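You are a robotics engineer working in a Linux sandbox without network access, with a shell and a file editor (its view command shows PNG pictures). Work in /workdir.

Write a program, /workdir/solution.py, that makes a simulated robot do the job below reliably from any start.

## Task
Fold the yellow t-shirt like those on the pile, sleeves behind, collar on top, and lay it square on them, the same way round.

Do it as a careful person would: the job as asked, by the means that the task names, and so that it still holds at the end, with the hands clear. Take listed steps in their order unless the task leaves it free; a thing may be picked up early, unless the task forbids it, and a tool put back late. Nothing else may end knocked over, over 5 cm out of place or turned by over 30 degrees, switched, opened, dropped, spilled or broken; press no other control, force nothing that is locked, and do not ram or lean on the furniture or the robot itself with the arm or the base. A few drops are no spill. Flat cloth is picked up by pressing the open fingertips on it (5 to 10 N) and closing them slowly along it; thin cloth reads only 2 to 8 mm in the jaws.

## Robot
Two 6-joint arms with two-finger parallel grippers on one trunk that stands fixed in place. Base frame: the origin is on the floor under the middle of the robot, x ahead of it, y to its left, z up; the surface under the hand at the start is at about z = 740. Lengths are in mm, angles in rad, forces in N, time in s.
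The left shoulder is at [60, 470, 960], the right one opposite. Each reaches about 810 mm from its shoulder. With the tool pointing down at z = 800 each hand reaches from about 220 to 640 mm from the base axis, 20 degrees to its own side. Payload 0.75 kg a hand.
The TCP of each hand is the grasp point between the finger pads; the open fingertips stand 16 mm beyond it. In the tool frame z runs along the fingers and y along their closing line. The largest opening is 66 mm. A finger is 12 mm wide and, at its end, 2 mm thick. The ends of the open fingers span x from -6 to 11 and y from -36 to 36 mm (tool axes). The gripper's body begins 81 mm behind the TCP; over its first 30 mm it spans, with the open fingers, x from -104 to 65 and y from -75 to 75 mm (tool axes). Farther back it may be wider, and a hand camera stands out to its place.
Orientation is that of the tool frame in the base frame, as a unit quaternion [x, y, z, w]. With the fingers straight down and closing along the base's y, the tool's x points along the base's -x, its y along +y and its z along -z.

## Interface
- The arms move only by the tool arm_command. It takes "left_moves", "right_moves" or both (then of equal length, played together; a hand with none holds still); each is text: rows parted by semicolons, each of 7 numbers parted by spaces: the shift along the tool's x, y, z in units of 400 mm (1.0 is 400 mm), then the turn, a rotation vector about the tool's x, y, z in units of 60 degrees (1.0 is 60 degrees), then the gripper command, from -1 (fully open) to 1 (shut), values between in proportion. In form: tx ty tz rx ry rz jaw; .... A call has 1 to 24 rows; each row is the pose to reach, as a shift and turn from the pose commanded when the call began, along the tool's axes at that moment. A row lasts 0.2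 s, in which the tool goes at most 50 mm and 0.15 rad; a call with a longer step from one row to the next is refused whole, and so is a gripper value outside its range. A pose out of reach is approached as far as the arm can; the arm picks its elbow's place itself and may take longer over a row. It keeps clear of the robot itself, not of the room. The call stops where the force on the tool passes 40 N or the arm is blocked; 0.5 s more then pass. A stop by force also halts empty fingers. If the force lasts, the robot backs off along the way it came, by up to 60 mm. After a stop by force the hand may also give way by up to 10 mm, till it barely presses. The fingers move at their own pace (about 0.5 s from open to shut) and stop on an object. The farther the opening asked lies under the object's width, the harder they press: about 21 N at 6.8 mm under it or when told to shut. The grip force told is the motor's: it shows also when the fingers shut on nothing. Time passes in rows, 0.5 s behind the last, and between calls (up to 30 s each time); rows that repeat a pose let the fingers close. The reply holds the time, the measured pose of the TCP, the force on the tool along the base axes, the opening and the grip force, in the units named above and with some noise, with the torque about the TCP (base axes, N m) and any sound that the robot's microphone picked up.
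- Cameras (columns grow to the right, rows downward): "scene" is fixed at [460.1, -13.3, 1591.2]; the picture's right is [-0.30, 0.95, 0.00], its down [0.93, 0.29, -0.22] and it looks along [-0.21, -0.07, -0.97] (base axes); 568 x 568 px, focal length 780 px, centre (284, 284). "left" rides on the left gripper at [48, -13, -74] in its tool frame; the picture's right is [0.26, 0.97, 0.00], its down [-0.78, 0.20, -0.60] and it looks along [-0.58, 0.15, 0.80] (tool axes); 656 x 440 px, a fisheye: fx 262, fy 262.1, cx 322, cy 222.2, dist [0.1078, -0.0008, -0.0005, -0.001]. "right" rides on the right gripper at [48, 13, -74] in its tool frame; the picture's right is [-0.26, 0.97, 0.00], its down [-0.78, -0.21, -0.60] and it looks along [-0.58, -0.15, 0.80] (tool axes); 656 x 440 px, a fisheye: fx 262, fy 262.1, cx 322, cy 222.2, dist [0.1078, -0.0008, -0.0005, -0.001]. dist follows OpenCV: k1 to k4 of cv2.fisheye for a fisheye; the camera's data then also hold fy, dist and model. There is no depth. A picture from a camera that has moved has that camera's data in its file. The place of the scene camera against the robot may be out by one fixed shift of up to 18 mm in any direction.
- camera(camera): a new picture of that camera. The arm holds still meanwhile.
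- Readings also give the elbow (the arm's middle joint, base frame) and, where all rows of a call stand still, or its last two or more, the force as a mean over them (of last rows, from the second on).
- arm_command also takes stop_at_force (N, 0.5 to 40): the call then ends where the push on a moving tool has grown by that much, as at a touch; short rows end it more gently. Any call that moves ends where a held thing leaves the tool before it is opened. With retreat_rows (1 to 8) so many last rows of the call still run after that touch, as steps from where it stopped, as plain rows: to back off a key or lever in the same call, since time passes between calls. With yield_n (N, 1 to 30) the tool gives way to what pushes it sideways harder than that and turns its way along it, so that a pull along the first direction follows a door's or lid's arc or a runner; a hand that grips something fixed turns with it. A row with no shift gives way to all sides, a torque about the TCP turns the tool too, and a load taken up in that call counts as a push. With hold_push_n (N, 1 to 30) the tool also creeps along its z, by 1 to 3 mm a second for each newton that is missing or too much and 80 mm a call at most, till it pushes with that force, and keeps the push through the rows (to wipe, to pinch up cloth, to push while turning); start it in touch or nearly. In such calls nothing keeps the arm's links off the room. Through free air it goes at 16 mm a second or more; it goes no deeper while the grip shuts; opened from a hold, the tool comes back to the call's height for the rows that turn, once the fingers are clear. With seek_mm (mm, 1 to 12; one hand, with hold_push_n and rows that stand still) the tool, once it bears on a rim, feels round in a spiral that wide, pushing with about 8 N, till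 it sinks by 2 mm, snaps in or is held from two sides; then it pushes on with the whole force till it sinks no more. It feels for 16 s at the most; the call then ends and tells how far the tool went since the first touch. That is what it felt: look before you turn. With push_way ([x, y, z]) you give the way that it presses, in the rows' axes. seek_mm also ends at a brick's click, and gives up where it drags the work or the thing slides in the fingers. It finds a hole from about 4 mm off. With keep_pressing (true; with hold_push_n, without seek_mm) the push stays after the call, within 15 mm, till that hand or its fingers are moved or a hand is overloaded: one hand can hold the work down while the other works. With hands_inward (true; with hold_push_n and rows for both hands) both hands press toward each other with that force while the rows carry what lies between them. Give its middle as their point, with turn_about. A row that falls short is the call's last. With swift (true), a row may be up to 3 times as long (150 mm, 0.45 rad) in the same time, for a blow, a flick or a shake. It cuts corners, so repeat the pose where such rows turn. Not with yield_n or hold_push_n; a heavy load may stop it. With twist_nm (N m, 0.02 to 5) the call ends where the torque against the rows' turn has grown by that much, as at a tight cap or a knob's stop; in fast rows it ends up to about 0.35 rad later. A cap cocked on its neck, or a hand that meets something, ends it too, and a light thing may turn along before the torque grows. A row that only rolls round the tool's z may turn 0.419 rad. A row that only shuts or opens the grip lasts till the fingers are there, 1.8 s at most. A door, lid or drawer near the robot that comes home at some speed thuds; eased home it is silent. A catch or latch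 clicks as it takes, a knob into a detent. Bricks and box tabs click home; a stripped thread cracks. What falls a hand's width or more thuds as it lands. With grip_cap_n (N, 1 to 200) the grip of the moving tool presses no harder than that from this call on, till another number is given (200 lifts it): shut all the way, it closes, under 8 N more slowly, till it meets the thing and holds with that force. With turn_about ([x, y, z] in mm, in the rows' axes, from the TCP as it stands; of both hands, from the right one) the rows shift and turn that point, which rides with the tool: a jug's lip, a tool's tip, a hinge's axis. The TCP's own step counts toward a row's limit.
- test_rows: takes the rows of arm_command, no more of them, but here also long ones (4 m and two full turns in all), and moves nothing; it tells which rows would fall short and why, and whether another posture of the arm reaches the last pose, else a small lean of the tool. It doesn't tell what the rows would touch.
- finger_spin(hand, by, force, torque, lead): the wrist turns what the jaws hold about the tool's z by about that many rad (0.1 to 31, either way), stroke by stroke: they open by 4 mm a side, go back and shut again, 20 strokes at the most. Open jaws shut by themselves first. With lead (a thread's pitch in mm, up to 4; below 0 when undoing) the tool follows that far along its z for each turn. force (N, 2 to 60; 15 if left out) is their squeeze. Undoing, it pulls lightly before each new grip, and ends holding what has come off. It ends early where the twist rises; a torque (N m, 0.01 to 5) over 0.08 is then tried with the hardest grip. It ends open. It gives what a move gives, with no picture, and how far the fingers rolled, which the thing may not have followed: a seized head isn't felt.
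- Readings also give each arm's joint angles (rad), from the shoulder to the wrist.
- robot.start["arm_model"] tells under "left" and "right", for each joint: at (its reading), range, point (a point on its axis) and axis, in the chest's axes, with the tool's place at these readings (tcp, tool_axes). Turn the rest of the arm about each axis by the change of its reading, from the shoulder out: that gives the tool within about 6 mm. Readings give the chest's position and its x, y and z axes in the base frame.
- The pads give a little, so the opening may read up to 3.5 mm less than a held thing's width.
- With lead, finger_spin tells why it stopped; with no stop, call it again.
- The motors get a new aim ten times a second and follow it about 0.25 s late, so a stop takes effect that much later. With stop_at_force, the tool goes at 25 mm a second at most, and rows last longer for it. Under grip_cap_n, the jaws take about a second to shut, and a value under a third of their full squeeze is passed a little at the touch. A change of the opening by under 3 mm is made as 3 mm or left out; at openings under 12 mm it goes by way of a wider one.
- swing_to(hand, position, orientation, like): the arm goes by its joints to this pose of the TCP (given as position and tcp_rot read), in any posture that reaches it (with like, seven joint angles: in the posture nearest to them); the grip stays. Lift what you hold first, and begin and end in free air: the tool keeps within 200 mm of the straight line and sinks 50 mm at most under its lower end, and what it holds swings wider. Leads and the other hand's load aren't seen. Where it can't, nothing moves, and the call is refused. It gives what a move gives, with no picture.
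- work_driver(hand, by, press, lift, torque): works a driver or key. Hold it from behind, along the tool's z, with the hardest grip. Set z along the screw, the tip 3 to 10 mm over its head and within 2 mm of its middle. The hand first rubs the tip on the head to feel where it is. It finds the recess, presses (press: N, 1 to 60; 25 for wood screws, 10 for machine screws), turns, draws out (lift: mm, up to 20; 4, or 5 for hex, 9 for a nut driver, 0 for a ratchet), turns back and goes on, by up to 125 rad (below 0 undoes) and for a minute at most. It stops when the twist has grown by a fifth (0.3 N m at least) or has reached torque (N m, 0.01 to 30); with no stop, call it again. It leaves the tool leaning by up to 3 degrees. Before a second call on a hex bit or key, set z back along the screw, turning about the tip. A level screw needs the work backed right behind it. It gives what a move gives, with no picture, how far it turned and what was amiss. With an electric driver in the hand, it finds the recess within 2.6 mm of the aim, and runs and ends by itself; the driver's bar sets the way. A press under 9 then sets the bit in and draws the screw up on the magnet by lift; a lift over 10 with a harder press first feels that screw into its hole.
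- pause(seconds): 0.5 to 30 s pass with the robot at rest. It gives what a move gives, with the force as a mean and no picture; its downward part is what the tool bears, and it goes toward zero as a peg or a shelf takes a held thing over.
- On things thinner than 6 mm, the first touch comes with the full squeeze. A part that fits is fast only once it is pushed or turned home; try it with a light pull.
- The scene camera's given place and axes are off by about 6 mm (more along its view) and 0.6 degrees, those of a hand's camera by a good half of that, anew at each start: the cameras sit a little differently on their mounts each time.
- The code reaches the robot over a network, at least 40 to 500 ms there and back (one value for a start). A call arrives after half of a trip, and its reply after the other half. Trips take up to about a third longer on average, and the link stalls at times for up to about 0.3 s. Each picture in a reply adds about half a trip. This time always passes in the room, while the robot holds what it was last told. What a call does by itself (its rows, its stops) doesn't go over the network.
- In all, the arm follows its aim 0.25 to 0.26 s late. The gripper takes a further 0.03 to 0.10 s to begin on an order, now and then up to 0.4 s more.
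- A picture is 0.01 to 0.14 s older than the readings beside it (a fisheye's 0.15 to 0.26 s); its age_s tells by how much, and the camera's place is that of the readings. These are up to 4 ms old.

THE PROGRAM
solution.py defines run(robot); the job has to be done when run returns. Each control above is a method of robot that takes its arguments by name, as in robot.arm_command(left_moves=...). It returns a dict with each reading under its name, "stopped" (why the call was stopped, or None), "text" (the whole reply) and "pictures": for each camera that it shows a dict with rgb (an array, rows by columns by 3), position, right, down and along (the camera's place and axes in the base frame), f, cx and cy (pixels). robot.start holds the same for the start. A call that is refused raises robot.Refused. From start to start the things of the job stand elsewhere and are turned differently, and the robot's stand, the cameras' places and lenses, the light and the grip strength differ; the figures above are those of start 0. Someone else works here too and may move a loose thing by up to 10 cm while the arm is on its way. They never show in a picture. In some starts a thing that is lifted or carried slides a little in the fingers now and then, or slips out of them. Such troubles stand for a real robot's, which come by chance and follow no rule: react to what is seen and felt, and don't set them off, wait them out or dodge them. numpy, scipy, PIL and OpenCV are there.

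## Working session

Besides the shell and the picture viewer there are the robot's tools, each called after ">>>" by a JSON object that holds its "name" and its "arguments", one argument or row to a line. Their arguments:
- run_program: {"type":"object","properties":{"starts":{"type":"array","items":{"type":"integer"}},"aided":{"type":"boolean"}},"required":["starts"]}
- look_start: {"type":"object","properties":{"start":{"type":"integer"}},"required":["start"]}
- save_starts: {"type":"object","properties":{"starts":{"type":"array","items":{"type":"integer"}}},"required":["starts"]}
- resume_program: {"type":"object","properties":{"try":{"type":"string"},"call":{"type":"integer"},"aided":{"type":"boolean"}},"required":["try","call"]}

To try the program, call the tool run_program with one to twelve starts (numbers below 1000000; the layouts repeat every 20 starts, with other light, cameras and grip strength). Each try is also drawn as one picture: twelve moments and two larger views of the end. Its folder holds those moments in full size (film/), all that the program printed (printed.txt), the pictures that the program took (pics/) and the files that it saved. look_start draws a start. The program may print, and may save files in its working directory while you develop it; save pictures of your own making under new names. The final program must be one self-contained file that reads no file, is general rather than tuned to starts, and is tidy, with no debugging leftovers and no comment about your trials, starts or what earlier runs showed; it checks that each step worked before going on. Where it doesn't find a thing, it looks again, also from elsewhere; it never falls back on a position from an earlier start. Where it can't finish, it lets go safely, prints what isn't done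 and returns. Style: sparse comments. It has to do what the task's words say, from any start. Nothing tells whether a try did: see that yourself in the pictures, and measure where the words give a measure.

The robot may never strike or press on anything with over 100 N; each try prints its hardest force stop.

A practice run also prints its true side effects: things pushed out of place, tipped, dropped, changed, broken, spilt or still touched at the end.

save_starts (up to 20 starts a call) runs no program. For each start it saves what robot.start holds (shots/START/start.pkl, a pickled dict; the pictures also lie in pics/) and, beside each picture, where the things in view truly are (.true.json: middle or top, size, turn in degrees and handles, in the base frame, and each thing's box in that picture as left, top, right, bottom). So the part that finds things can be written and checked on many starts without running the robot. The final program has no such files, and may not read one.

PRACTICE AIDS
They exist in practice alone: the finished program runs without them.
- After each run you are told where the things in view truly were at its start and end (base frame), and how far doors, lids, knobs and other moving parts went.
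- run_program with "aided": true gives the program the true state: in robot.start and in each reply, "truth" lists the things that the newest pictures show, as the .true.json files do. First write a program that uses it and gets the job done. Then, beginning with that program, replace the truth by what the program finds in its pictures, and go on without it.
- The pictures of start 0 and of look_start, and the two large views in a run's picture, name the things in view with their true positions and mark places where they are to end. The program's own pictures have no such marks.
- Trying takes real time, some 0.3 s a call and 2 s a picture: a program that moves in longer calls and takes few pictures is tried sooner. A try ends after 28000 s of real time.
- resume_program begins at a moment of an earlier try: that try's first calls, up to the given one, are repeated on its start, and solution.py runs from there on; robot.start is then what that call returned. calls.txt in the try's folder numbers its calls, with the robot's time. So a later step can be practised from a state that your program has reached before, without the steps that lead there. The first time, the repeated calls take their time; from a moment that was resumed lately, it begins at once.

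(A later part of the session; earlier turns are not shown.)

```bash
cd /workdir && ls runs && for r in 011 012 013; do grep -h variant runs/${r}_start4/log.txt | head -2; ls runs/${r}_start4 | head -30; done
```

```text
002_start1
003_start0
004_start0
005_start0
005_start12
005_start13
005_start7
006_start1
006_start12
006_start17
006_start18
006_start3
006_start7
007_start12
007_start17
007_start18
007_start3
008_start0
008_start10
008_start13
008_start17
008_start4
008_start5
009_start0
009_start1
009_start10
009_start12
009_start13
009_start17
009_start18
009_start3
009_start4
009_start5
009_start7
009_start9
010_start4
011_start4
012_start4
013_start4
variant 0 Sat Dec 26 01:13:59 2026
calls.txt
film
film.png
log.txt
pics
printed.txt
rec000.pkl
rec001.pkl
solution.py
variant 1 Sat Dec 26 01:16:05 2026
calls.txt
film
film.png
log.txt
pics
printed.txt
rec000.pkl
rec001.pkl
solution.py
variant 2 Sat Dec 26 01:18:17 2026
calls.txt
film
film.png
log.txt
pics
printed.txt
rec000.pkl
rec001.pkl
solution.py
```

```bash
cd /workdir && for f in src/*.py; do echo "#### $f"; cat $f; done | head -c 29000
```

```text
#### src/a_base.py
"""Open a crumpled t-shirt, fold it and lay it on the pile."""
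import cv2
import numpy as np
from scipy import ndimage, optimize
from scipy.spatial.transform import Rotation as Rot

HANDS = ('left', 'right')
SIDE = {'left': 1.0, 'right': -1.0}
OTHER = {'left': 'right', 'right': 'left'}
OPEN, SHUT = -1.0, 1.0
TABLE = 740.0
TIP = 16.0
UP = np.array([0.0, 0.0, 1.0])


def vec(*a):
    return np.array(a, float)


def norm(v):
    return np.linalg.norm(v, axis=-1)


def unit(v):
    return np.asarray(v, float) / (norm(v) + 1e-12)


def polar(degrees):
    return vec(np.cos(np.radians(degrees)), np.sin(np.radians(degrees)))


def bearing(v):
    return np.degrees(np.arctan2(v[1], v[0]))


def wrap(degrees, period=360.0):
    return (degrees + period / 2) % period - period / 2


def at(xy, z):
    return vec(xy[0], xy[1], z)


# ---------------------------------------------------------------- the arms' geometry

def aim(yaw=0.0, tilt=0.0, spin=0.0):
    """Fingers down, leaned by tilt toward the bearing yaw, then spun about themselves (degrees)."""
    return Rot.from_euler('ZYZ', [yaw, 180.0 - tilt, -spin], degrees=True)


def shoulder(h):
    return vec(60.0, 470.0 * SIDE[h], 960.0)


def heading(h, p):
    return bearing(np.asarray(p)[:2] - shoulder(h)[:2])


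def arm_angles(w):
    """Angles of upper arm and forearm from the vertical, for a wrist at w from the shoulder."""
    d = norm(w)
    upper = np.arctan2(norm(w[..., :2]), w[..., 2]) - np.arccos(np.clip((d * d + 3575.0) / (611.8 * d), -1, 1))
    return upper, upper + np.arccos(np.clip((d * d - 183575.0) / 183540.0, -1, 1))


def reaches(h, p, z, dare=0.0):
    """Whether the arm gets its TCP to p with the fingers along z (one direction or many), its wrist bent down."""
    w = p - 200.0 * z - shoulder(h)
    upper, fore = arm_angles(w)
    out = (w[..., :2] * z[..., :2]).sum(-1) / norm(w[..., :2])
    along, below = out * np.sin(fore) + z[..., 2] * np.cos(fore), out * np.cos(fore) - z[..., 2] * np.sin(fore)
    return (norm(w) > 130.0) & (norm(w) < 590.0 + 5 * dare) & (upper < 1.38 + 0.03 * dare) & (along > -0.5) & (below > 0.24 - 0.06 * dare)


def leaned(h, p, r, dare=0.0):
    """The reachable pose nearest (p, r): the fingers lean as little as will do, then the hand draws in."""
    out = at(polar(heading(h, p)), 0.0)
    turns = Rot.from_rotvec(np.radians(sorted(np.arange(-50.0, 130.0, 0.5), key=abs))[:, None] * np.cross(out, UP))
    fingers = turns.apply(r.as_matrix()[:, 2])
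    for back in np.arange(0.0, 400.0, 2.0):
        ok = reaches(h, p - back * out, fingers, dare)
        if ok.any():
            return p - back * out, turns[int(np.argmax(ok))] * r
    return p, r


def jacobian(h, p, r):
    """Shift of the TCP and turn of the tool (6 x 6) for a radian of each joint."""
    z, s = r.as_matrix()[:, 2], shoulder(h)
    wrist = p - 200.0 * z
    upper, fore = arm_angles(wrist - s)
    out = at(polar(heading(h, wrist)), 0.0)
    elbow = s + 305.9 * (np.sin(upper) * out + np.cos(upper) * UP)
    side, forearm = np.cross(UP, out), np.sin(fore) * out + np.cos(fore) * UP
    axes = np.array([UP, side, side, forearm, unit(np.cross(forearm, z)), z])
    return np.hstack([np.cross(axes, p - np.array([s, s, elbow, wrist, wrist, wrist])), axes]).T
#### src/b_cam.py


# ---------------------------------------------------------------- cameras

class View:
    """A hand camera's picture with its pose; pixels to rays and back."""

    def __init__(self, pic, hand, tool):
        self.rgb, self.hand = np.ascontiguousarray(pic['rgb']), hand
        self.read_at = np.array(pic['position'], float)
        self.read_axes = Rot.from_matrix(np.array([pic['right'], pic['down'], pic['along']], float).T).as_matrix()
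        self.at, self.axes = self.read_at, self.read_axes
        self.f, self.c, self.dist = vec(pic['f'], pic['fy']), vec(pic['cx'], pic['cy']), pic['dist']
        self.tcp, self.jacobian = tool[0], jacobian(hand, *tool)

    def correct(self, error):
        """error: six joint offsets, then the camera's turn and shift on its mount."""
        shift, turn = np.split(self.jacobian @ error[:6], 2)
        self.at = self.read_at + shift + np.cross(turn, self.read_at - self.tcp) + self.read_axes @ error[9:]
        self.axes = cv2.Rodrigues(turn + self.read_axes @ error[6:9])[0] @ self.read_axes
        return self

    def _bend(self, t):
        return t * np.polyval([*self.dist[::-1], 1.0], t * t)

    def pixel(self, pts):
        v = (np.asarray(pts, float) - self.at) @ self.axes
        r = norm(v[..., :2])[..., None] + 1e-9
        return v[..., :2] / r * self._bend(np.minimum(np.arctan2(r, v[..., 2:]), 1.6)) * self.f + self.c

    def own_ray(self, px):
        u = (np.asarray(px, float) - self.c) / self.f
        r, grid = norm(u)[..., None] + 1e-9, np.linspace(0, 1.6, 400)
        t = np.interp(r, self._bend(grid), grid)
        return np.concatenate([u / r * np.sin(t), np.cos(t)], -1)

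    def on_level(self, px, z):
        d = self.own_ray(px) @ self.axes.T
        return (self.at + d * (z - self.at[2]) / np.minimum(d[..., 2:], -1e-3))[..., :2]


def yellow(rgb):
    """Cloth pixels: far less blue than red and green."""
    c = cv2.GaussianBlur(rgb, (0, 0), 0.7).astype(np.float32)
    return (c[..., 2] < 0.62 * c[..., 1] - 3) & (c[..., 0] > 0.97 * c[..., 1]) & (c[..., 0] > 30)


def clear_of_fingers(view):
    """The part of the picture that the shut fingers and the lens's rim leave free."""
    rows, cols = np.indices(view.rgb.shape[:2])
    across = (cols - view.c[0]) * SIDE[view.hand]
    highest = np.where(across < 0, 150 - 0.2 * across, 150 + 0.5 * across)
    lowest = np.where(across < 0, 185 - 0.4 * across, 175 + 0.75 * across)
    red = cv2.GaussianBlur(view.rgb[..., 0], (0, 0), 1.0)
    dark = (red < 0.33 * np.percentile(red[:150, 150:-150], 85)) & (rows > highest) & ~yellow(view.rgb)
    hidden = np.maximum.accumulate(ndimage.binary_opening(dark, iterations=2) | (rows > lowest), 0)
    return ~ndimage.binary_dilation(hidden, iterations=5) & (np.hypot(cols - view.c[0], rows - view.c[1]) < 312)


def sample(img, px):
    return ndimage.map_coordinates(img, np.moveaxis(px[..., ::-1], -1, 0), order=1, mode='nearest')


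def table_edges(view):
    """Pixels on the near, far, left and right edge of the table top, by side (0 to 3)."""
    free = clear_of_fingers(view) & ~ndimage.binary_dilation(yellow(view.rgb), iterations=6)
    lg = np.log(cv2.GaussianBlur(view.rgb.astype(np.float32), (0, 0), 1.1) + 10.0)
    spot = view.on_level(np.dstack(np.indices(free.shape)[::-1])[::4, ::4], TABLE)
    middle = free[::4, ::4] & (np.abs(spot[..., 0] - 500) < 250) & (np.abs(spot[..., 1]) < 400)
    if middle.sum() < 30:
        return {}
    grey = lg @ np.float32([0.75, 0.25, 0.0])
    gx, gy = cv2.Sobel(grey, -1, 1, 0) / 8, cv2.Sobel(grey, -1, 0, 1) / 8
    r, c = np.nonzero((cv2.Canny(np.int16(gx * 4000), np.int16(gy * 4000), 60, 100, L2gradient=True) > 0) & free)
    px, d = np.stack([c, r], 1).astype(float), np.stack([gx[r, c], gy[r, c]], 1)
    d /= norm(d)[:, None]
    a, b, e = (sample(np.exp(grey), px + (k + 0.7) * d) - sample(np.exp(grey), px + (k - 0.7) * d) for k in (-1, 0, 1))
    px += d * np.clip((a - e) / np.minimum(2 * (a - 2 * b + e), -1e-6), -1.5, 1.5)[:, None]
    tone = np.stack([sample(lg[..., k], px + 4 * d) for k in range(3)], 1) - np.median(lg[::4, ::4][middle], 0)
    keep = (tone.mean(1) > -0.7) & (np.abs(tone[:, 0] - tone[:, 1]) < 0.06) & (np.abs(tone[:, 0] - tone[:, 2]) < 0.13)
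    px, d = px[keep], d[keep]
    p = view.on_level(px, TABLE)
    run = view.on_level(px + d[:, ::-1] * (1, -1), TABLE) - p
    run /= norm(run)[:, None] + 1e-9
    inward = view.on_level(px + d, TABLE) - p
    inward -= run * (inward * run).sum(1, keepdims=True)
    found = {}
    for side, (lo, hi) in enumerate([(110, 330), (700, 1100), (280, 850), (-950, -400)]):
        axis, sign = side // 2, (1, -1, -1, 1)[side]
        ok = ((inward[:, axis] * sign > 0) & (np.abs(run[:, axis]) < 0.35) & (p[:, axis] > lo) & (p[:, axis] < hi)
              & (np.abs(p[:, 1 - axis] - (520, 0)[1 - axis]) < (450, 900)[1 - axis]))
        if ok.sum() < 35:
            continue
        rays = view.own_ray(px[ok]) @ view.axes.T
        i, j = np.random.default_rng(0).integers(len(rays), size=(2, 300))
        n = np.cross(rays[i], rays[j])
        n /= norm(n)[:, None] + 1e-9
        hits = (np.abs(n @ rays.T) < 0.004) & ((np.abs(n[:, 1 - axis]) < 0.15) & (i != j))[:, None]
        best = hits[np.argmax(hits.sum(1))]
        if best.sum() >= 35:
            found[side] = px[ok][best]
    return found


def calibrate(views):
    """Fit both arms' errors so that the table's edges are the same straight lines in all views.

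    Returns the errors by hand and the places of the near, far, left and right edge.
    """
    lines = []
    for v in views:
        for side, px in table_edges(v).items():
            px = px[np.argsort(px[:, np.argmax(px.std(0))])]
            rays = v.own_ray(px)
            n = np.linalg.svd(rays, full_matrices=False)[2][2]
            rays = rays[[len(px) // 8, -len(px) // 8]]
            lines.append((v, side, rays - np.outer(rays @ n, n), np.median(v.on_level(px, TABLE)[:, side // 2]), px))
    edges = [np.median([l[3] for l in lines if l[1] == side] or [usual]) for side, usual in enumerate((250, 800, 400, -500))]
    spread = np.tile(np.r_[np.radians([0.7, 0.7, 0.7, 2.0, 2.0, 2.5]), np.full(3, np.radians(0.25)), np.full(3, 2.5)], 2)

    def misses(x):
        error = dict(zip(HANDS, np.split(x[4:] * spread, 2)))
        for v in views:
            v.correct(error[v.hand])
        axes = [at(polar(x[0]), 0.0), at(polar(x[0] + 90), 0.0)]
        return np.array([rays @ v.axes.T @ unit(np.cross(axes[side // 2] * (edges[side] + 10 * x[side]) + TABLE * UP - v.at, axes[1 - side // 2]))
                         for v, side, rays, *_ in lines if side > 0]).ravel()

    def cost(x, scale):
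        m = misses(x) / scale
        return np.r_[np.sign(m) * np.sqrt(np.log1p(m * m)) * 1.5, x[4:], x[0] / 3, x[1:4] / 20]

    x = np.zeros(28)
    for scale in (0.03, 0.008, 0.003, 0.0018):
        x = optimize.least_squares(cost, x, args=(scale,), max_nfev=15).x
    miss = np.abs(misses(x))
    near = [np.median(v.on_level(px, TABLE)[:, 0]) for v, side, _, _, px in lines if side == 0]
    edges = vec(np.median(near or [edges[0]]), *(edges[1:] + 10 * x[1:4]))
    return dict(zip(HANDS, np.split(x[4:] * spread, 2))), edges, miss
#### src/c_arms.py


# ---------------------------------------------------------------- moving

class Trouble(Exception):
    """A step did not work out."""


class Arms:
    """Moves both hands along true poses, allowing for the calibrated joint offsets."""

    def __init__(self, robot):
        self.robot, self.now = robot, robot.start
        self.error = {h: np.zeros(12) for h in HANDS}
        self.sent = {h: self.read(h) for h in HANDS}
        self.wish = dict(self.sent)
        self.jaw = {h: OPEN if self.width(h) > 30 else SHUT for h in HANDS}

    def read(self, h):
        return vec(*self.now[h + '_position']), Rot.from_quat(self.now[h + '_tcp_rot'])

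    def true(self, h):
        p, r = self.read(h)
        shift, turn = np.split(jacobian(h, p, r) @ self.error[h][:6], 2)
        return p + shift, Rot.from_rotvec(turn) * r

    def tip(self, h):
        p, r = self.true(h)
        return p + r.apply(TIP * UP)

    def width(self, h):
        return self.now[h + '_grip_width']

    def holds(self, h):
        return self.jaw[h] == SHUT and self.width(h) > 0.7

    def lag(self, h):
        return self.sent[h][0] - self.read(h)[0]

    def order(self, h, tip, r):
        """The pose to command so that the fingertips come to tip, or as near as they can."""
        lean = r
        for _ in range(2):
            p, lean = leaned(h, tip - lean.apply(TIP * UP), r)
        shift, turn = np.split(jacobian(h, p, lean) @ self.error[h][:6], 2)
        return leaned(h, p - shift, Rot.from_rotvec(-turn) * lean, 1.0)

    def plan(self, ways, step):
        """Rows for ways of equal length; a way's points are (fingertips' place, orientation, jaw), None for unchanged."""
        wish = {h: (self.wish[h][0], self.wish[h][1], self.jaw[h]) for h in ways}
        last = {h: (*self.sent[h], self.jaw[h]) for h in ways}
        rows = []
        for points in zip(*ways.values()):
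            to = {h: tuple(old if new is None else new for new, old in zip((*point, None, None, None), wish[h]))
                  for h, point in zip(ways, points)}
            for mid in between(wish, to, step, 0.13):
                mid = {h: (*self.order(h, p, r), jaw) for h, (p, r, jaw) in mid.items()}
                rows += between(last, mid, 49.0, 0.148)
                last = mid
            wish = to
        return rows, wish

    def play(self, rows, **options):
        """Send rows; False if a call was stopped or fell short."""
        for first in range(0, len(rows), 24):
            part, moves = rows[first:first + 24], {}
            for h in part[0]:
                p0, r0 = self.sent[h]
                numbers = [(*r0.inv().apply(p - p0) / 400, *(r0.inv() * r).as_rotvec() * 3 / np.pi, jaw) for p, r, jaw in (row[h] for row in part)]
                moves[h + '_moves'] = ';'.join(' '.join(f'{n:.5f}' for n in row) for row in numbers)
            self.now = self.robot.arm_command(**moves, **options)
            note_reply(self)  #dev
            if self.now['stopped'] or any('out of reach' in key and value for key, value in self.now.items()):
                for h in part[0]:
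                    self.sent[h], self.wish[h] = self.read(h), (self.tip(h), self.true(h)[1])
                return False
            for h, (p, r, self.jaw[h]) in part[-1].items():
                self.sent[h] = (p, r)
        return True

    def go(self, ways, step=45.0, rest=0, **options):
        ways = {h: way if isinstance(way, list) else [way] for h, way in ways.items()}
        rows, wish = self.plan(ways, step)
        if not self.play(rows + rows[-1:] * rest, **options):
            return False
        self.wish.update({h: wish[h][:2] for h in ways})
        return True

    def must(self, ways, step=45.0, rest=0):
        """Like go; where an arm fell short it heads for the way's end once more."""
        if self.go(ways, step, rest):
            return
        ends = {h: [None] * 3 for h in ways}
        for h, way in ways.items():
            for point in way if isinstance(way, list) else [way]:
                ends[h] = [old if new is None else new for new, old in zip((*point, None, None, None), ends[h])]
        if self.now['stopped'] or not self.go({h: tuple(end) for h, end in ends.items()}, step, rest):
            raise Trouble(self.now['stopped'] or 'an arm did not get to its place')

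    def view(self, h):
        pic = self.robot.camera(camera=h)['pictures'][h]
        return View(pic, h, self.read(h)).correct(self.error[h])


def between(a, b, step, turn):
    """Even steps from the hands' poses a to their poses b."""
    turns = {h: (a[h][1].inv() * b[h][1]).as_rotvec() for h in a}
    n = max(1, int(np.ceil(max(max(norm(b[h][0] - a[h][0]) / step, norm(turns[h]) / turn) for h in a))))
    return [{h: (a[h][0] + (b[h][0] - a[h][0]) * s, a[h][1] * Rot.from_rotvec(turns[h] * s), b[h][2]) for h in a}
            for s in np.arange(1, n + 1) / n]


def jaw_for(opening):
    return 1.0 - opening / 33.0


def grip_pose(h, tip, facing=None, most=42.0):
    """An orientation for pinching at tip with both fingertips level, facing (square to the closing line) as near as can be."""
    ahead = heading(h, tip)
    off = 0.0 if facing is None else wrap(facing - ahead, 180.0)
    for share in (1.0, 0.8, 0.6, 0.4, 0.2, 0.0):
        for tilt in np.arange(0.0, most + 1, 3.0):
            r = aim(ahead + off * share, tilt)
            z = r.apply(UP)
            if all(reaches(h, tip - TIP * z + dz * UP, z) for dz in (-12.0, 40.0)):
                return r
    return None
#### src/d_map.py


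# ---------------------------------------------------------------- the table from above

CELL = 3.0
CORNER = vec(120.0, -780.0)
GRID = CORNER + CELL * np.dstack(np.indices((285, 520)))


def disc(radius):
    n = int(radius / CELL)
    return (norm(np.dstack(np.indices((2 * n + 1,) * 2)) - n) <= n + 0.3).astype(np.uint8)


def morph(mask, operation, radius):
    return cv2.morphologyEx(mask.astype(np.uint8), operation, disc(radius)) > 0


def blobs(mask, least=2000.0):
    labels, n = ndimage.label(mask)
    parts = sorted((labels == k for k in range(1, n + 1)), key=lambda m: -m.sum())
    return [m for m in parts if m.sum() * CELL ** 2 > least]


def box(middle, angle, half_length, half_width):
    return np.array([middle + a * half_length * polar(angle) + b * half_width * polar(angle + 90) for a, b in ((1, 1), (1, -1), (-1, -1), (-1, 1))])


def from_above(views, z, hidden=None):
    """Where on the level z there is cloth in every view that shows the place; hidden: corners of a thing to leave out."""
    some, none = np.zeros((2, *GRID.shape[:2]), bool)
    for v in views:
        cloth, shown = yellow(v.rgb), clear_of_fingers(v)
        red = cv2.GaussianBlur(v.rgb[..., 0], (0, 0), 1.0)
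        dark = ndimage.binary_opening((red < 0.3 * np.percentile(red[shown], 85)) & ~cloth, iterations=2)
        shown = (shown & ~ndimage.binary_dilation(dark, iterations=3)).astype(np.uint8)
        if hidden is not None:
            cv2.fillConvexPoly(shown, cv2.convexHull(np.int32(v.pixel(hidden))), 0)
        px = np.float32(v.pixel(np.dstack([GRID, np.full(GRID.shape[:2], z)])))
        cloth, shown = (cv2.remap(np.float32(m), px, None, cv2.INTER_LINEAR) > 0.5 for m in (cloth, shown))
        cloth = ndimage.binary_fill_holes(morph(cloth, cv2.MORPH_CLOSE, 9.0))
        some |= shown & cloth
        none |= shown & ~cloth
    return morph(ndimage.binary_fill_holes(some & ~none), cv2.MORPH_OPEN, 3.0)
#### src/e_shape.py


# ---------------------------------------------------------------- the shirt's shape

# Half of the outline in the shirt's own axes: across from the middle, up from the hem.
HALF = np.array([(0, 0), (171, 0), (171, 265), (204, 259), (265, 331), (201, 381), (154, 412), (70, 448), (54, 464), (25, 456), (0, 454)], float)
MIDDLE = vec(0.0, 230.0)


def along(polygon, step):
    """Evenly spaced points round a closed polygon."""
    ring = np.vstack([polygon, polygon[:1]])
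    run = np.r_[0.0, np.cumsum(norm(np.diff(ring, axis=0)))]
    return np.stack([np.interp(np.arange(0.0, run[-1], step), run, ring[:, k]) for k in (0, 1)], 1)


class Field:
    """Signed distance from a mask's rim, negative inside."""

    def __init__(self, mask, corner, cell):
        out, inside = ndimage.distance_transform_edt(~mask), ndimage.distance_transform_edt(mask)
        self.d = ndimage.gaussian_filter(np.where(mask, 0.5 - inside, out - 0.5) * cell, 0.7)
        self.corner, self.cell = corner, cell

    def __call__(self, pts):
        return ndimage.map_coordinates(self.d, np.moveaxis((pts - self.corner) / self.cell, -1, 0), order=1, mode='nearest')


POLYGON = np.vstack([HALF, HALF[-2:0:-1] * (-1, 1)])
OUTLINE = along(POLYGON, 12.0)
SHIRT = Field(cv2.fillPoly(np.zeros((700, 700), np.uint8), [np.int32((POLYGON[:, ::-1] + (470, 700)) * 4)], 1, shift=3) > 0, vec(-700, -470), 2.0)


def frame(degrees):
    return np.array([polar(degrees), polar(degrees + 90)])


def rim(mask, step=10.0):
    contour = max(cv2.findContours(mask.astype(np.uint8), cv2.RETR_EXTERNAL, cv2.CHAIN_APPROX_NONE)[0], key=len)
    return along(CORNER + CELL * contour[:, 0, ::-1], step)


class Lie:
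    """The shirt lying flat but for one straight fold.

    The fold runs at the angle slant in the shirt's own axes, offset from its middle. On the table it runs
    through origin at the bearing angle, with all the cloth to its left.
    """

    def __init__(self, slant, offset, angle, *origin):
        self.numbers = vec(slant, offset, angle, *origin)
        self.own, self.axes, self.offset, self.origin = frame(slant), frame(angle), offset, vec(*origin)

    def depth(self, own):
        """How far own points lie from the fold; negative on the flap."""
        return (own - MIDDLE) @ self.own[1] + self.offset

    def place(self, own):
        return self.origin + np.stack([(own - MIDDLE) @ self.own[0], np.abs(self.depth(own))], -1) @ self.axes

    def layers(self, pts):
        """Distances of table points from the main part, from the flap and from the fold."""
        u, w = np.moveaxis((pts - self.origin) @ self.axes.T, -1, 0)
        return *(SHIRT(MIDDLE + np.stack([u, side * w - self.offset], -1) @ self.own) for side in (1, -1)), w

    def distance(self, pts):
        main, flap, w = self.layers(pts)
        return np.maximum(np.minimum(main, flap), -w)


def fit_lie(mask):
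    """The lie that best explains a mask, and the share of the area that it leaves unexplained."""
    field, edge = Field(mask, CORNER, CELL), rim(mask)
    strip = np.dstack(np.meshgrid(np.arange(-340.0, 341, 12), np.arange(6.0, 580, 12))).reshape(-1, 2)
    if not LIES:
        for slant in np.arange(0.0, 360.0, 6.0):
            for offset in np.arange(0.0, 12 - ((POLYGON - MIDDLE) @ polar(slant + 90)).min(), 12.0):
                shift = strip[Lie(slant, offset, 0, 0, 0).distance(strip) < 0, 0].mean()
                LIES.append((slant, offset, shift, Lie(slant, offset, 0, -shift, 0).distance(strip) < 0))
    shapes = np.float32([lie[3] for lie in LIES])
    hull = cv2.approxPolyDP(cv2.convexHull(np.float32(edge)), 12.0, True)[:, 0].astype(float)
    sides, centre, guesses = np.roll(hull, -1, 0) - hull, GRID[mask].mean(0), []
    for k in np.argsort(-norm(sides))[:3]:
        axes = frame(bearing(sides[k]))
        origin = centre + (np.percentile((edge - centre) @ axes[1], 4)) * axes[1]
        wrong = np.abs(shapes - np.float32(field(origin + strip @ axes) < 0)).sum(1)
        guesses += [(wrong[i], vec(*LIES[i][:2], bearing(sides[k]), *(origin - LIES[i][2] * axes[0]))) for i in np.argsort(wrong)[:25]]
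    starts = []
    for _, x in sorted(guesses, key=lambda g: g[0]):
        if len(starts) < 8 and all(abs(wrap(x[0] - s[0])) > 13 or abs(wrap(x[2] - s[2])) > 13 or abs(x[1] - s[1]) > 40 for s in starts):
            starts.append(x)

    def misses(x):
        lie = Lie(*x)
        return np.r_[lie.distance(edge), np.maximum(field(lie.place(OUTLINE)), 0.0)]

    fits = [Lie(*optimize.least_squares(misses, x, loss='soft_l1', f_scale=5.0, x_scale=(1, 4, 1, 4, 4), max_nfev=25).x) for x in starts]
    wrong = [((lie.distance(GRID[::2, ::2]) < 0) != mask[::2, ::2]).sum() / mask[::2, ::2].sum() for lie in fits]
    return fits[int(np.argmin(wrong))], min(wrong)


def locate(lie, field, own, radius=190.0):
    """A point of the shirt on the table, from the outline near it: its place, the shirt's axes there and the misfit."""
    side = 1.0 if lie.depth(own) >= 0 else -1.0
    spot, pts = lie.place(own), lie.place(OUTLINE)
    near = (norm(OUTLINE - own) < radius) & (lie.depth(OUTLINE) * side > 10) & (lie.distance(pts) > -4)
    axes = lie.own.T * (1.0, side) @ lie.axes
    if near.sum() < 6:
        return spot, axes, 99.0
    arms, weight = pts[near] - spot, 1.2 - norm(OUTLINE[near] - own) / radius

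    def misses(x):
        return np.r_[field(spot + x[:2] + arms @ frame(x[2])) * weight, x * (0.08, 0.08, 0.3)]

    x = optimize.least_squares(misses, np.zeros(3), loss='soft_l1', f_scale=3.0, max_nfev=25).x
    return spot + x[:2], axes @ frame(x[2]), np.sqrt((misses(x)[:-3] ** 2).sum() / (weight ** 2).sum())


LIES = []
#### src/f_hands.py


# ---------------------------------------------------------------- handling cloth

SIGHTS = [((380, 330, 1215), 90, 20), ((300, 380, 1235), 70, 15), ((430, 300, 1135), 90, 15), ((450, 430, 1035), 90, 0), ((450, 430, 1035), 0, 0),
          ((350, 250, 920), 0, 0), ((550, 200, 920), 30, 20), ((450, 200, 985), 30, 10), ((300, 200, 1135), 30, 10), ((260, 300, 1235), 0, 10)]
SURVEY = [{'left': (vec(270, 300, 1190), aim(0, -3), SHUT), 'right': (vec(250, -130, 1150), aim(0, -3), SHUT)},
          {'left': (vec(270, 300, 1235), aim(0, 22), SHUT), 'right': (vec(270, -130, 1235), aim(0, 22), SHUT)}]


class Hands(Arms):
    def __init__(self, robot):
        super().__init__(robot)
        self.facing, self.hidden = {}, None

    def calibrate(self):
        views = []
        for (x, y, z), yaw, tilt in SIGHTS:
            self.must({h: (vec(x, y * SIDE[h], z), aim(-yaw * SIDE[h], tilt), SHUT) for h in HANDS}, rest=1)
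            views += [self.view(h) for h in HANDS]
        self.error, self.edges, miss = calibrate(views)
        log('edges', self.edges.round(), np.degrees(np.percentile(miss, [50, 90])).round(2), len(miss))  #dev
        return views

    def survey(self):
        hands, views = [h for h in HANDS if h not in self.facing], []
        for poses in SURVEY:
            self.must({h: poses[h] for h in hands}, rest=1)
            views += [self.view(h) for h in hands]
        return views

    def look(self, tag='', z=TABLE + 4):
        self.views = self.survey()
        parts = blobs(from_above(self.views, z, self.hidden))
        mask = parts[0] if parts else np.zeros(GRID.shape[:2], bool)
        record(self, tag, self.views, mask, z)  #dev
        say(self, f'look {len(RECORDS) - 1} {tag} area {mask.sum() * 9e-3:.0f}')  #dev
        return mask

    def pinch(self, spots, opening=34.0, level=TABLE, press=12.0):
        """spots: for each hand a place and the bearing that the pinched ridge should have (or None)."""
        ways, jaw = {}, jaw_for(opening)
        mark(*[xy for xy, _ in spots.values()])  #dev
        for h, (xy, facing) in spots.items():
            tip = at(xy, level)
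            r = grip_pose(h, tip, facing)
            if r is None:
                raise Trouble('a place on the cloth is out of reach')
            ways[h] = [(tip + 150 * UP, r, jaw), (tip + 20 * UP,), (tip - press * UP,)]
        for h in HANDS:
            if h not in spots and h not in self.facing:
                ways[h] = [(vec(300, 540 * SIDE[h], 1130), aim(0, 10)), (), ()]
        self.must(ways, rest=1)
        say(self, 'down')  #dev
        self.facing.update({h: bearing(self.wish[h][1].apply((0, 1, 0))) - 90 for h in spots})
        self.must({h: [(self.wish[h][0] + dz * UP, None, jaw + (SHUT - jaw) * share) for dz, share in ((-1.5, 0.35), (-3, 0.7), (-1.5, 1), (0, 1), (1.5, 1))] for h in spots})
        say(self, 'pinched')  #dev
        if not all(self.holds(h) for h in spots):
            raise Trouble('the fingers shut on nothing')

    def release(self, hands, opening=24.0, rise=130.0):
        self.must({h: [(None, None, jaw_for(opening)), (self.wish[h][0] + 2 * UP,), (self.wish[h][0] + 40 * UP,), (self.wish[h][0] + rise * UP,)] for h in hands})
        for h in hands:
            self.facing.pop(h, None)

    def lay(self, end, angle, depth, span=None):
        """Hang the cloth between both hands and draw it flat toward the robot.

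        The right hand ends at end, the left one at the bearing angle from it. Without span, the hands part till the cloth is taut.
        """
        gap = self.wish['left'][0] - self.wish['right'][0]
        turn = wrap(angle - bearing(gap))
        r = {h: aim(np.clip(wrap(self.facing[h] + turn + 45 * SIDE[h]), -100, 100) - 45 * SIDE[h]) for h in HANDS}
        away = polar(angle - 90)

        def pair(out, up, span):
            return {'right': (at(end + out * away, TABLE + up), r['right']), 'left': (at(end + out * away + span * polar(angle), TABLE + up), r['left'])}

        first = {h: (self.wish[h][0] + 70 * UP,) for h in HANDS}
        if span is None:
            span = min(norm(gap) - 10, 520.0)
            self.must({h: [first[h], pair(depth / 2, depth + 40, span)[h]] for h in HANDS})
            slack = 0.0
            while span < 590 and slack < 14:
                span += 35
                self.must(pair(depth / 2, depth + 40, span))
                slack = (self.lag('left') - self.lag('right'))[:2] @ polar(angle)
                log('   span', round(span), 'lag', round(slack), self.width('left'), self.width('right'))  #dev
            span -= 2.5 * max(slack, 0.0)
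            way = []
        else:
            way = [first, pair(depth * 0.7, depth * 0.8, span)]
        way += [pair(depth + 50, depth + 35, span + 6)] * 4 + [pair(25, 35, span + 4), pair(0, 10, span - 4)]
        self.must({h: [w[h] for w in way] for h in HANDS})
        say(self, f'laid {span:.0f}')  #dev
        self.release(HANDS)
```

```bash
cd /workdir && cat exp/r2.py && cat exp/r1.py && cat dev.py && cat recs.py && cat build.py && cat err.py
```

```text
def strip_of(mask):
    pts = GRID[mask]
    c = pts.mean(0)
    u = np.linalg.svd(pts - c, full_matrices=False)[2][0]
    u = u * np.sign(u[1])
    mid = pts[np.abs((pts - c) @ vec(-u[1], u[0])) < 15]
    t = (mid - c) @ u
    return c + t.min() * u, c + t.max() * u, u


def run(robot):
    k = variant()
    log('variant', k, time.ctime())
    g = Hands(robot)
    g.error = ERROR
    g.hidden = np.array([at(c, z) for c in box(vec(463, -340), 0, 135, 122) for z in (740, 785)])
    g.wish = {h: (g.tip(h), g.true(h)[1]) for h in HANDS}
    mask = g.look('start', 748)
    hem, collar, u = strip_of(mask)
    height = (80, 160, 130)[k]
    if k < 2:
        start, end = collar - 14 * u, hem + 38 * u
    else:
        start, end = hem + 14 * u, collar - 24 * u
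    g.pinch({'left': (start, bearing(u) - 90)})
    r = aim(g.facing['left'])
    way = [(at(start + (end - start) * s, TABLE + z), r) for s, z in ((0.02, 0.5 * height), (0.1, 0.85 * height), (0.25, height), (0.7, height), (0.9, 0.7 * height), (1, 25))]
    g.must({'left': way[:4]}, step=35)
    say(g, 'mid')
    g.must({'left': way[4:]}, step=35, rest=1)
    say(g, 'carried')
    g.release(['left'])
    g.look('half', 755)


def probe(g):
    for h in HANDS:
        for y in ((-300, -50, 150, 330, 500) if h == 'left' else (-500, -300, -60, 100)):
            out = []
            for yaw, tilt in ((0, 0), (-45, 0), (-90, 0), (45, 0), (90, 0), (0, 25)):
                if h == 'left' and y == -300:
                    continue
                p0, r0 = g.sent[h]
                rows = []
                xs = list(range(340, 150, -10))
                for tip in [vec(360, y, 950)] + [vec(x, y, 750) for x in xs]:
                    p, r = g.order(h, tip, aim(yaw, tilt))
                    rows.append(' '.join(f'{n:.5f}' for n in (*r0.inv().apply(p - p0) / 400, *(r0.inv() * r).as_rotvec() * 3 / np.pi, 1)))
                try:
                    t = g.robot.test_rows(**{h + '_moves': ';'.join(rows)})['text']
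                except Exception as e:
                    t = 'ERR ' + str(e)
                with open('probe.txt', 'a') as f:
                    print(h, y, yaw, tilt, t.replace('\n', ' ')[:700], file=f)


def far_fold(g, lie, field, s):
    a = lie.depth(vec(0, 230))
    b = np.clip(208 - a, 95, 120)
    log('near fold', a, 'far', b)
    spots, ways = {}, {}
    for h, own in (('left', vec(247 * s, 322)), ('right', vec(159 * s, 14))):
        p, axes, miss = locate(lie, field, own)
        log(h, p.round(), round(miss, 1))
        spots[h] = (p, bearing(axes[1]))
    g.pinch(spots, OPENING)
    for h, own in (('left', vec(247 * s, 322)), ('right', vec(159 * s, 14))):
        start = spots[h][0]
        eff = abs(own[0]) - OPENING / 2 * abs(np.cos(np.radians(g.facing[h] - spots[h][1])))
        end = lie.place(vec(s * (2 * b - eff + 8), own[1]))
        radius = eff - b
        ways[h] = [(at(start + (end - start) * (1 - np.cos(t)) / 2, TABLE + 14 * t / np.pi + (0.75 * radius + 14) * np.sin(t)),) for t in np.linspace(0, np.pi, 10)[1:]]
    g.must(ways, rest=1)
    say(g, 'carried')
    g.release(HANDS)


OPENING = 34.0


def run(robot):
    g = Hands(robot)
    g.error = ERROR
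    g.hidden = np.array([at(c, z) for c in box(vec(463, -340), 0, 135, 122) for z in (740, 785)])
    g.wish = {h: (g.tip(h), g.true(h)[1]) for h in HANDS}
    probe(g)
    mask = g.look('start')
    lie, wrong = fit_lie(mask); mark(lie.place(OUTLINE)); field = Field(mask, CORNER, CELL)
    s = 1 if lie.place(vec(107, 230))[0] > lie.place(vec(-107, 230))[0] else -1
    spots = {}
    for h, own in (('left', vec(107 * s, 418)), ('right', vec(107 * s, 13))):
        p, axes, miss = locate(lie, field, own)
        log(h, p.round(), round(miss, 1))
        spots[h] = (p, bearing(axes[1]))
    g.pinch(spots, OPENING)
    g.lay(vec(310, -70), 90, 375, 405)
    mask = g.look('g1')
    lie, wrong = fit_lie(mask); mark(lie.place(OUTLINE)); field = Field(mask, CORNER, CELL)
    log(lie.numbers.round(), wrong)
    s = 1 if lie.depth(vec(107, 230)) > lie.depth(vec(-107, 230)) else -1
    far_fold(g, lie, field, s)
    g.look('strip')


import time, pickle
T0 = time.time()
KNOWN = {'arm_model', 'stopped', 'text', 'truth', 'pictures', 'clock', 'chest position', 'chest axes'} | {h + k for h in HANDS for k in ('_position', '_tcp_rot', '_contact_force', '_mean force', '_moment', '_grip_width', '_grip_force', '_joint angles', '_elbow', " joints allow a turn about the tool's z of")}
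np.set_printoptions(linewidth=200, suppress=True, legacy='1.25')
RECORDS = []


def log(*a):
    with open('log.txt', 'a') as f:
        print(*a, file=f)


def note_reply(g):
    odd = {k: v for k, v in g.now.items() if k not in KNOWN and v}
    if odd or g.now['stopped']:
        log('   ODD', g.now['stopped'], str(odd)[:300])


def truth_of(g, name='yellow t-shirt'):
    return [t for t in g.now.get('truth', []) if t['name'] == name]


def say(g, tag=''):
    s = f"[{g.now['clock']:.1f} {time.time()-T0:.0f}s] {tag}"
    for h in HANDS:
        f = g.now.get(h + '_mean force', g.now[h + '_contact_force'])
        s += f" | {h[0]} {np.round(g.tip(h)).astype(int)} d{np.round(-g.lag(h)).astype(int)} F{np.round(f).astype(int)} w{g.width(h)}"
    log(s)
    for t in truth_of(g):
        log('     own', np.array(t['own_corners']).astype(int).tolist(), 'neck', np.array(t['neck']).astype(int).tolist(), 'open', t['lies_open'], 'top', t['top_z'])


def record(g, tag, views, mask, z=744.0, **extra):
    acc, n = np.zeros((*GRID.shape[:2], 3), np.float32), np.zeros(GRID.shape[:2], np.float32)
    for v in views:
        px = np.float32(v.pixel(np.dstack([GRID, np.full(GRID.shape[:2], z)])))
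        w = cv2.remap(np.float32(clear_of_fingers(v)), px, None, cv2.INTER_LINEAR) / (1 + (norm(GRID - v.at[:2]) / 300) ** 8)
        acc += cv2.remap(v.rgb, px, None, cv2.INTER_LINEAR) * w[..., None]
        n += w
    RECORDS.append(dict(tag=tag, clock=g.now['clock'], mask=mask, rgb=np.uint8(acc / (n[..., None] + 1e-12)), truth=g.now.get('truth', []),
                        views=[dict(v.__dict__) for v in views], error=g.error, marks=[], **extra))
    flush()


def mark(*pts):
    if RECORDS:
        RECORDS[-1]['marks'] += [np.array(p) for p in pts]
        flush()


def flush():
    with open(f'rec{len(RECORDS) - 1:03d}.pkl', 'wb') as f:
        pickle.dump(RECORDS[-1], f)


def variant():
    import os
    for k in range(99):
        try:
            os.mkdir(f'/workdir/v/claim{k}')
            return k
        except FileExistsError:
            pass
import sys,glob,pickle,cv2,numpy as np,os
X=(130,850); Y=(-330,650)
def cell(p): return (int((Y[1]-p[1])/3),int((X[1]-p[0])/3))
def draw(r,title='',k=1.0,X=X,Y=Y,truth=True):
    i0,i1=int((X[0]-120)/3),int((X[1]-120)/3); j0,j1=int((Y[0]+780)/3),int((Y[1]+780)/3)
    im=r['rgb'][i0:i1,j0:j1][::-1,::-1,::-1].copy(); m=r['mask'][i0:i1,j0:j1][::-1,::-1].astype(np.uint8)
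    im=cv2.resize(im,None,fx=k,fy=k,interpolation=cv2.INTER_CUBIC if k>1 else cv2.INTER_AREA)
    f=lambda p:(int(((780+0)*0+(-780+3*(j1-1))-p[1])/3*k+k/2),int(((120+3*(i1-1))-p[0])/3*k+k/2))
    cs=cv2.findContours(cv2.resize(m,None,fx=k,fy=k,interpolation=cv2.INTER_NEAREST),cv2.RETR_EXTERNAL,cv2.CHAIN_APPROX_NONE)[0]
    cv2.drawContours(im,cs,-1,(0,120,0),1)
    for t in r['truth'] if truth else []:
        if t['name']=='yellow t-shirt':
            for n,p in zip('HHSSN',t['own_corners']+[t['neck']]): cv2.putText(im,n,(f(p)[0]-4,f(p)[1]+4),0,0.4,(255,0,0),1)
    for p in r['marks']:
        if p.ndim==1: cv2.drawMarker(im,f(p),(0,0,255),cv2.MARKER_TILTED_CROSS,8,2)
        else: cv2.polylines(im,[np.int32([f(q) for q in p])],True,(255,0,255),1)
    cv2.putText(im,title+' '+r['tag'],(3,13),0,0.45,(0,255,255),1)
    return im
def load(d): return [pickle.load(open(f,'rb')) for f in sorted(glob.glob(d+'/rec*.pkl'))]
def sheet(ims,cols,out='v/m.png'):
    ims=list(ims)
    while len(ims)%cols: ims.append(np.zeros_like(ims[0]))
    cv2.imwrite(out,np.vstack([np.hstack(ims[i:i+cols]) for i in range(0,len(ims),cols)]))
if __name__=='__main__':
    # recs.py RUN starts(comma|all) tags(comma|all) cols scale
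    run,starts,tags,cols,k=sys.argv[1],sys.argv[2],sys.argv[3],int(sys.argv[4]),float(sys.argv[5])
    ds=sorted(glob.glob(f'runs/{run}_*')) if starts=='all' else [glob.glob(f'runs/{run}_start{s}')[0] for s in starts.split(',')]
    ims=[]
    for d in ds:
        R=load(d)
        for i,r in enumerate(R):
            if tags=='all' or r['tag'] in tags.split(',') or (tags=='last' and i==len(R)-1): ims.append(draw(r,f"{d.split('start')[-1]}:{i}",k))
    print(len(ims)); sheet(ims,cols)
import sys,glob,re
# build.py final | build.py dev [exp file]
parts=[open(f).read() for f in sorted(glob.glob('/workdir/src/[a-z]_*.py'))]
s=''.join(parts)
if sys.argv[1]=='final':
    s=''.join(l for l in s.splitlines(True) if not l.rstrip().endswith('#dev'))
else:
    s+=open('/workdir/dev.py').read()
    for f in sys.argv[2:]: s+=open(f).read()
open('/workdir/solution.py','w').write(s)
print(len(s.splitlines()),'lines')
import sys,pickle,glob,numpy as np
r=pickle.load(open(sorted(glob.glob(f'/workdir/runs/{sys.argv[1]}/rec*.pkl'))[0],'rb'))
open('/workdir/exp/_err.py','w').write('\nERROR = {%s}\n'%', '.join(f"'{h}': np.array({[round(float(x),6) for x in e]})" for h,e in r['error'].items()))
```

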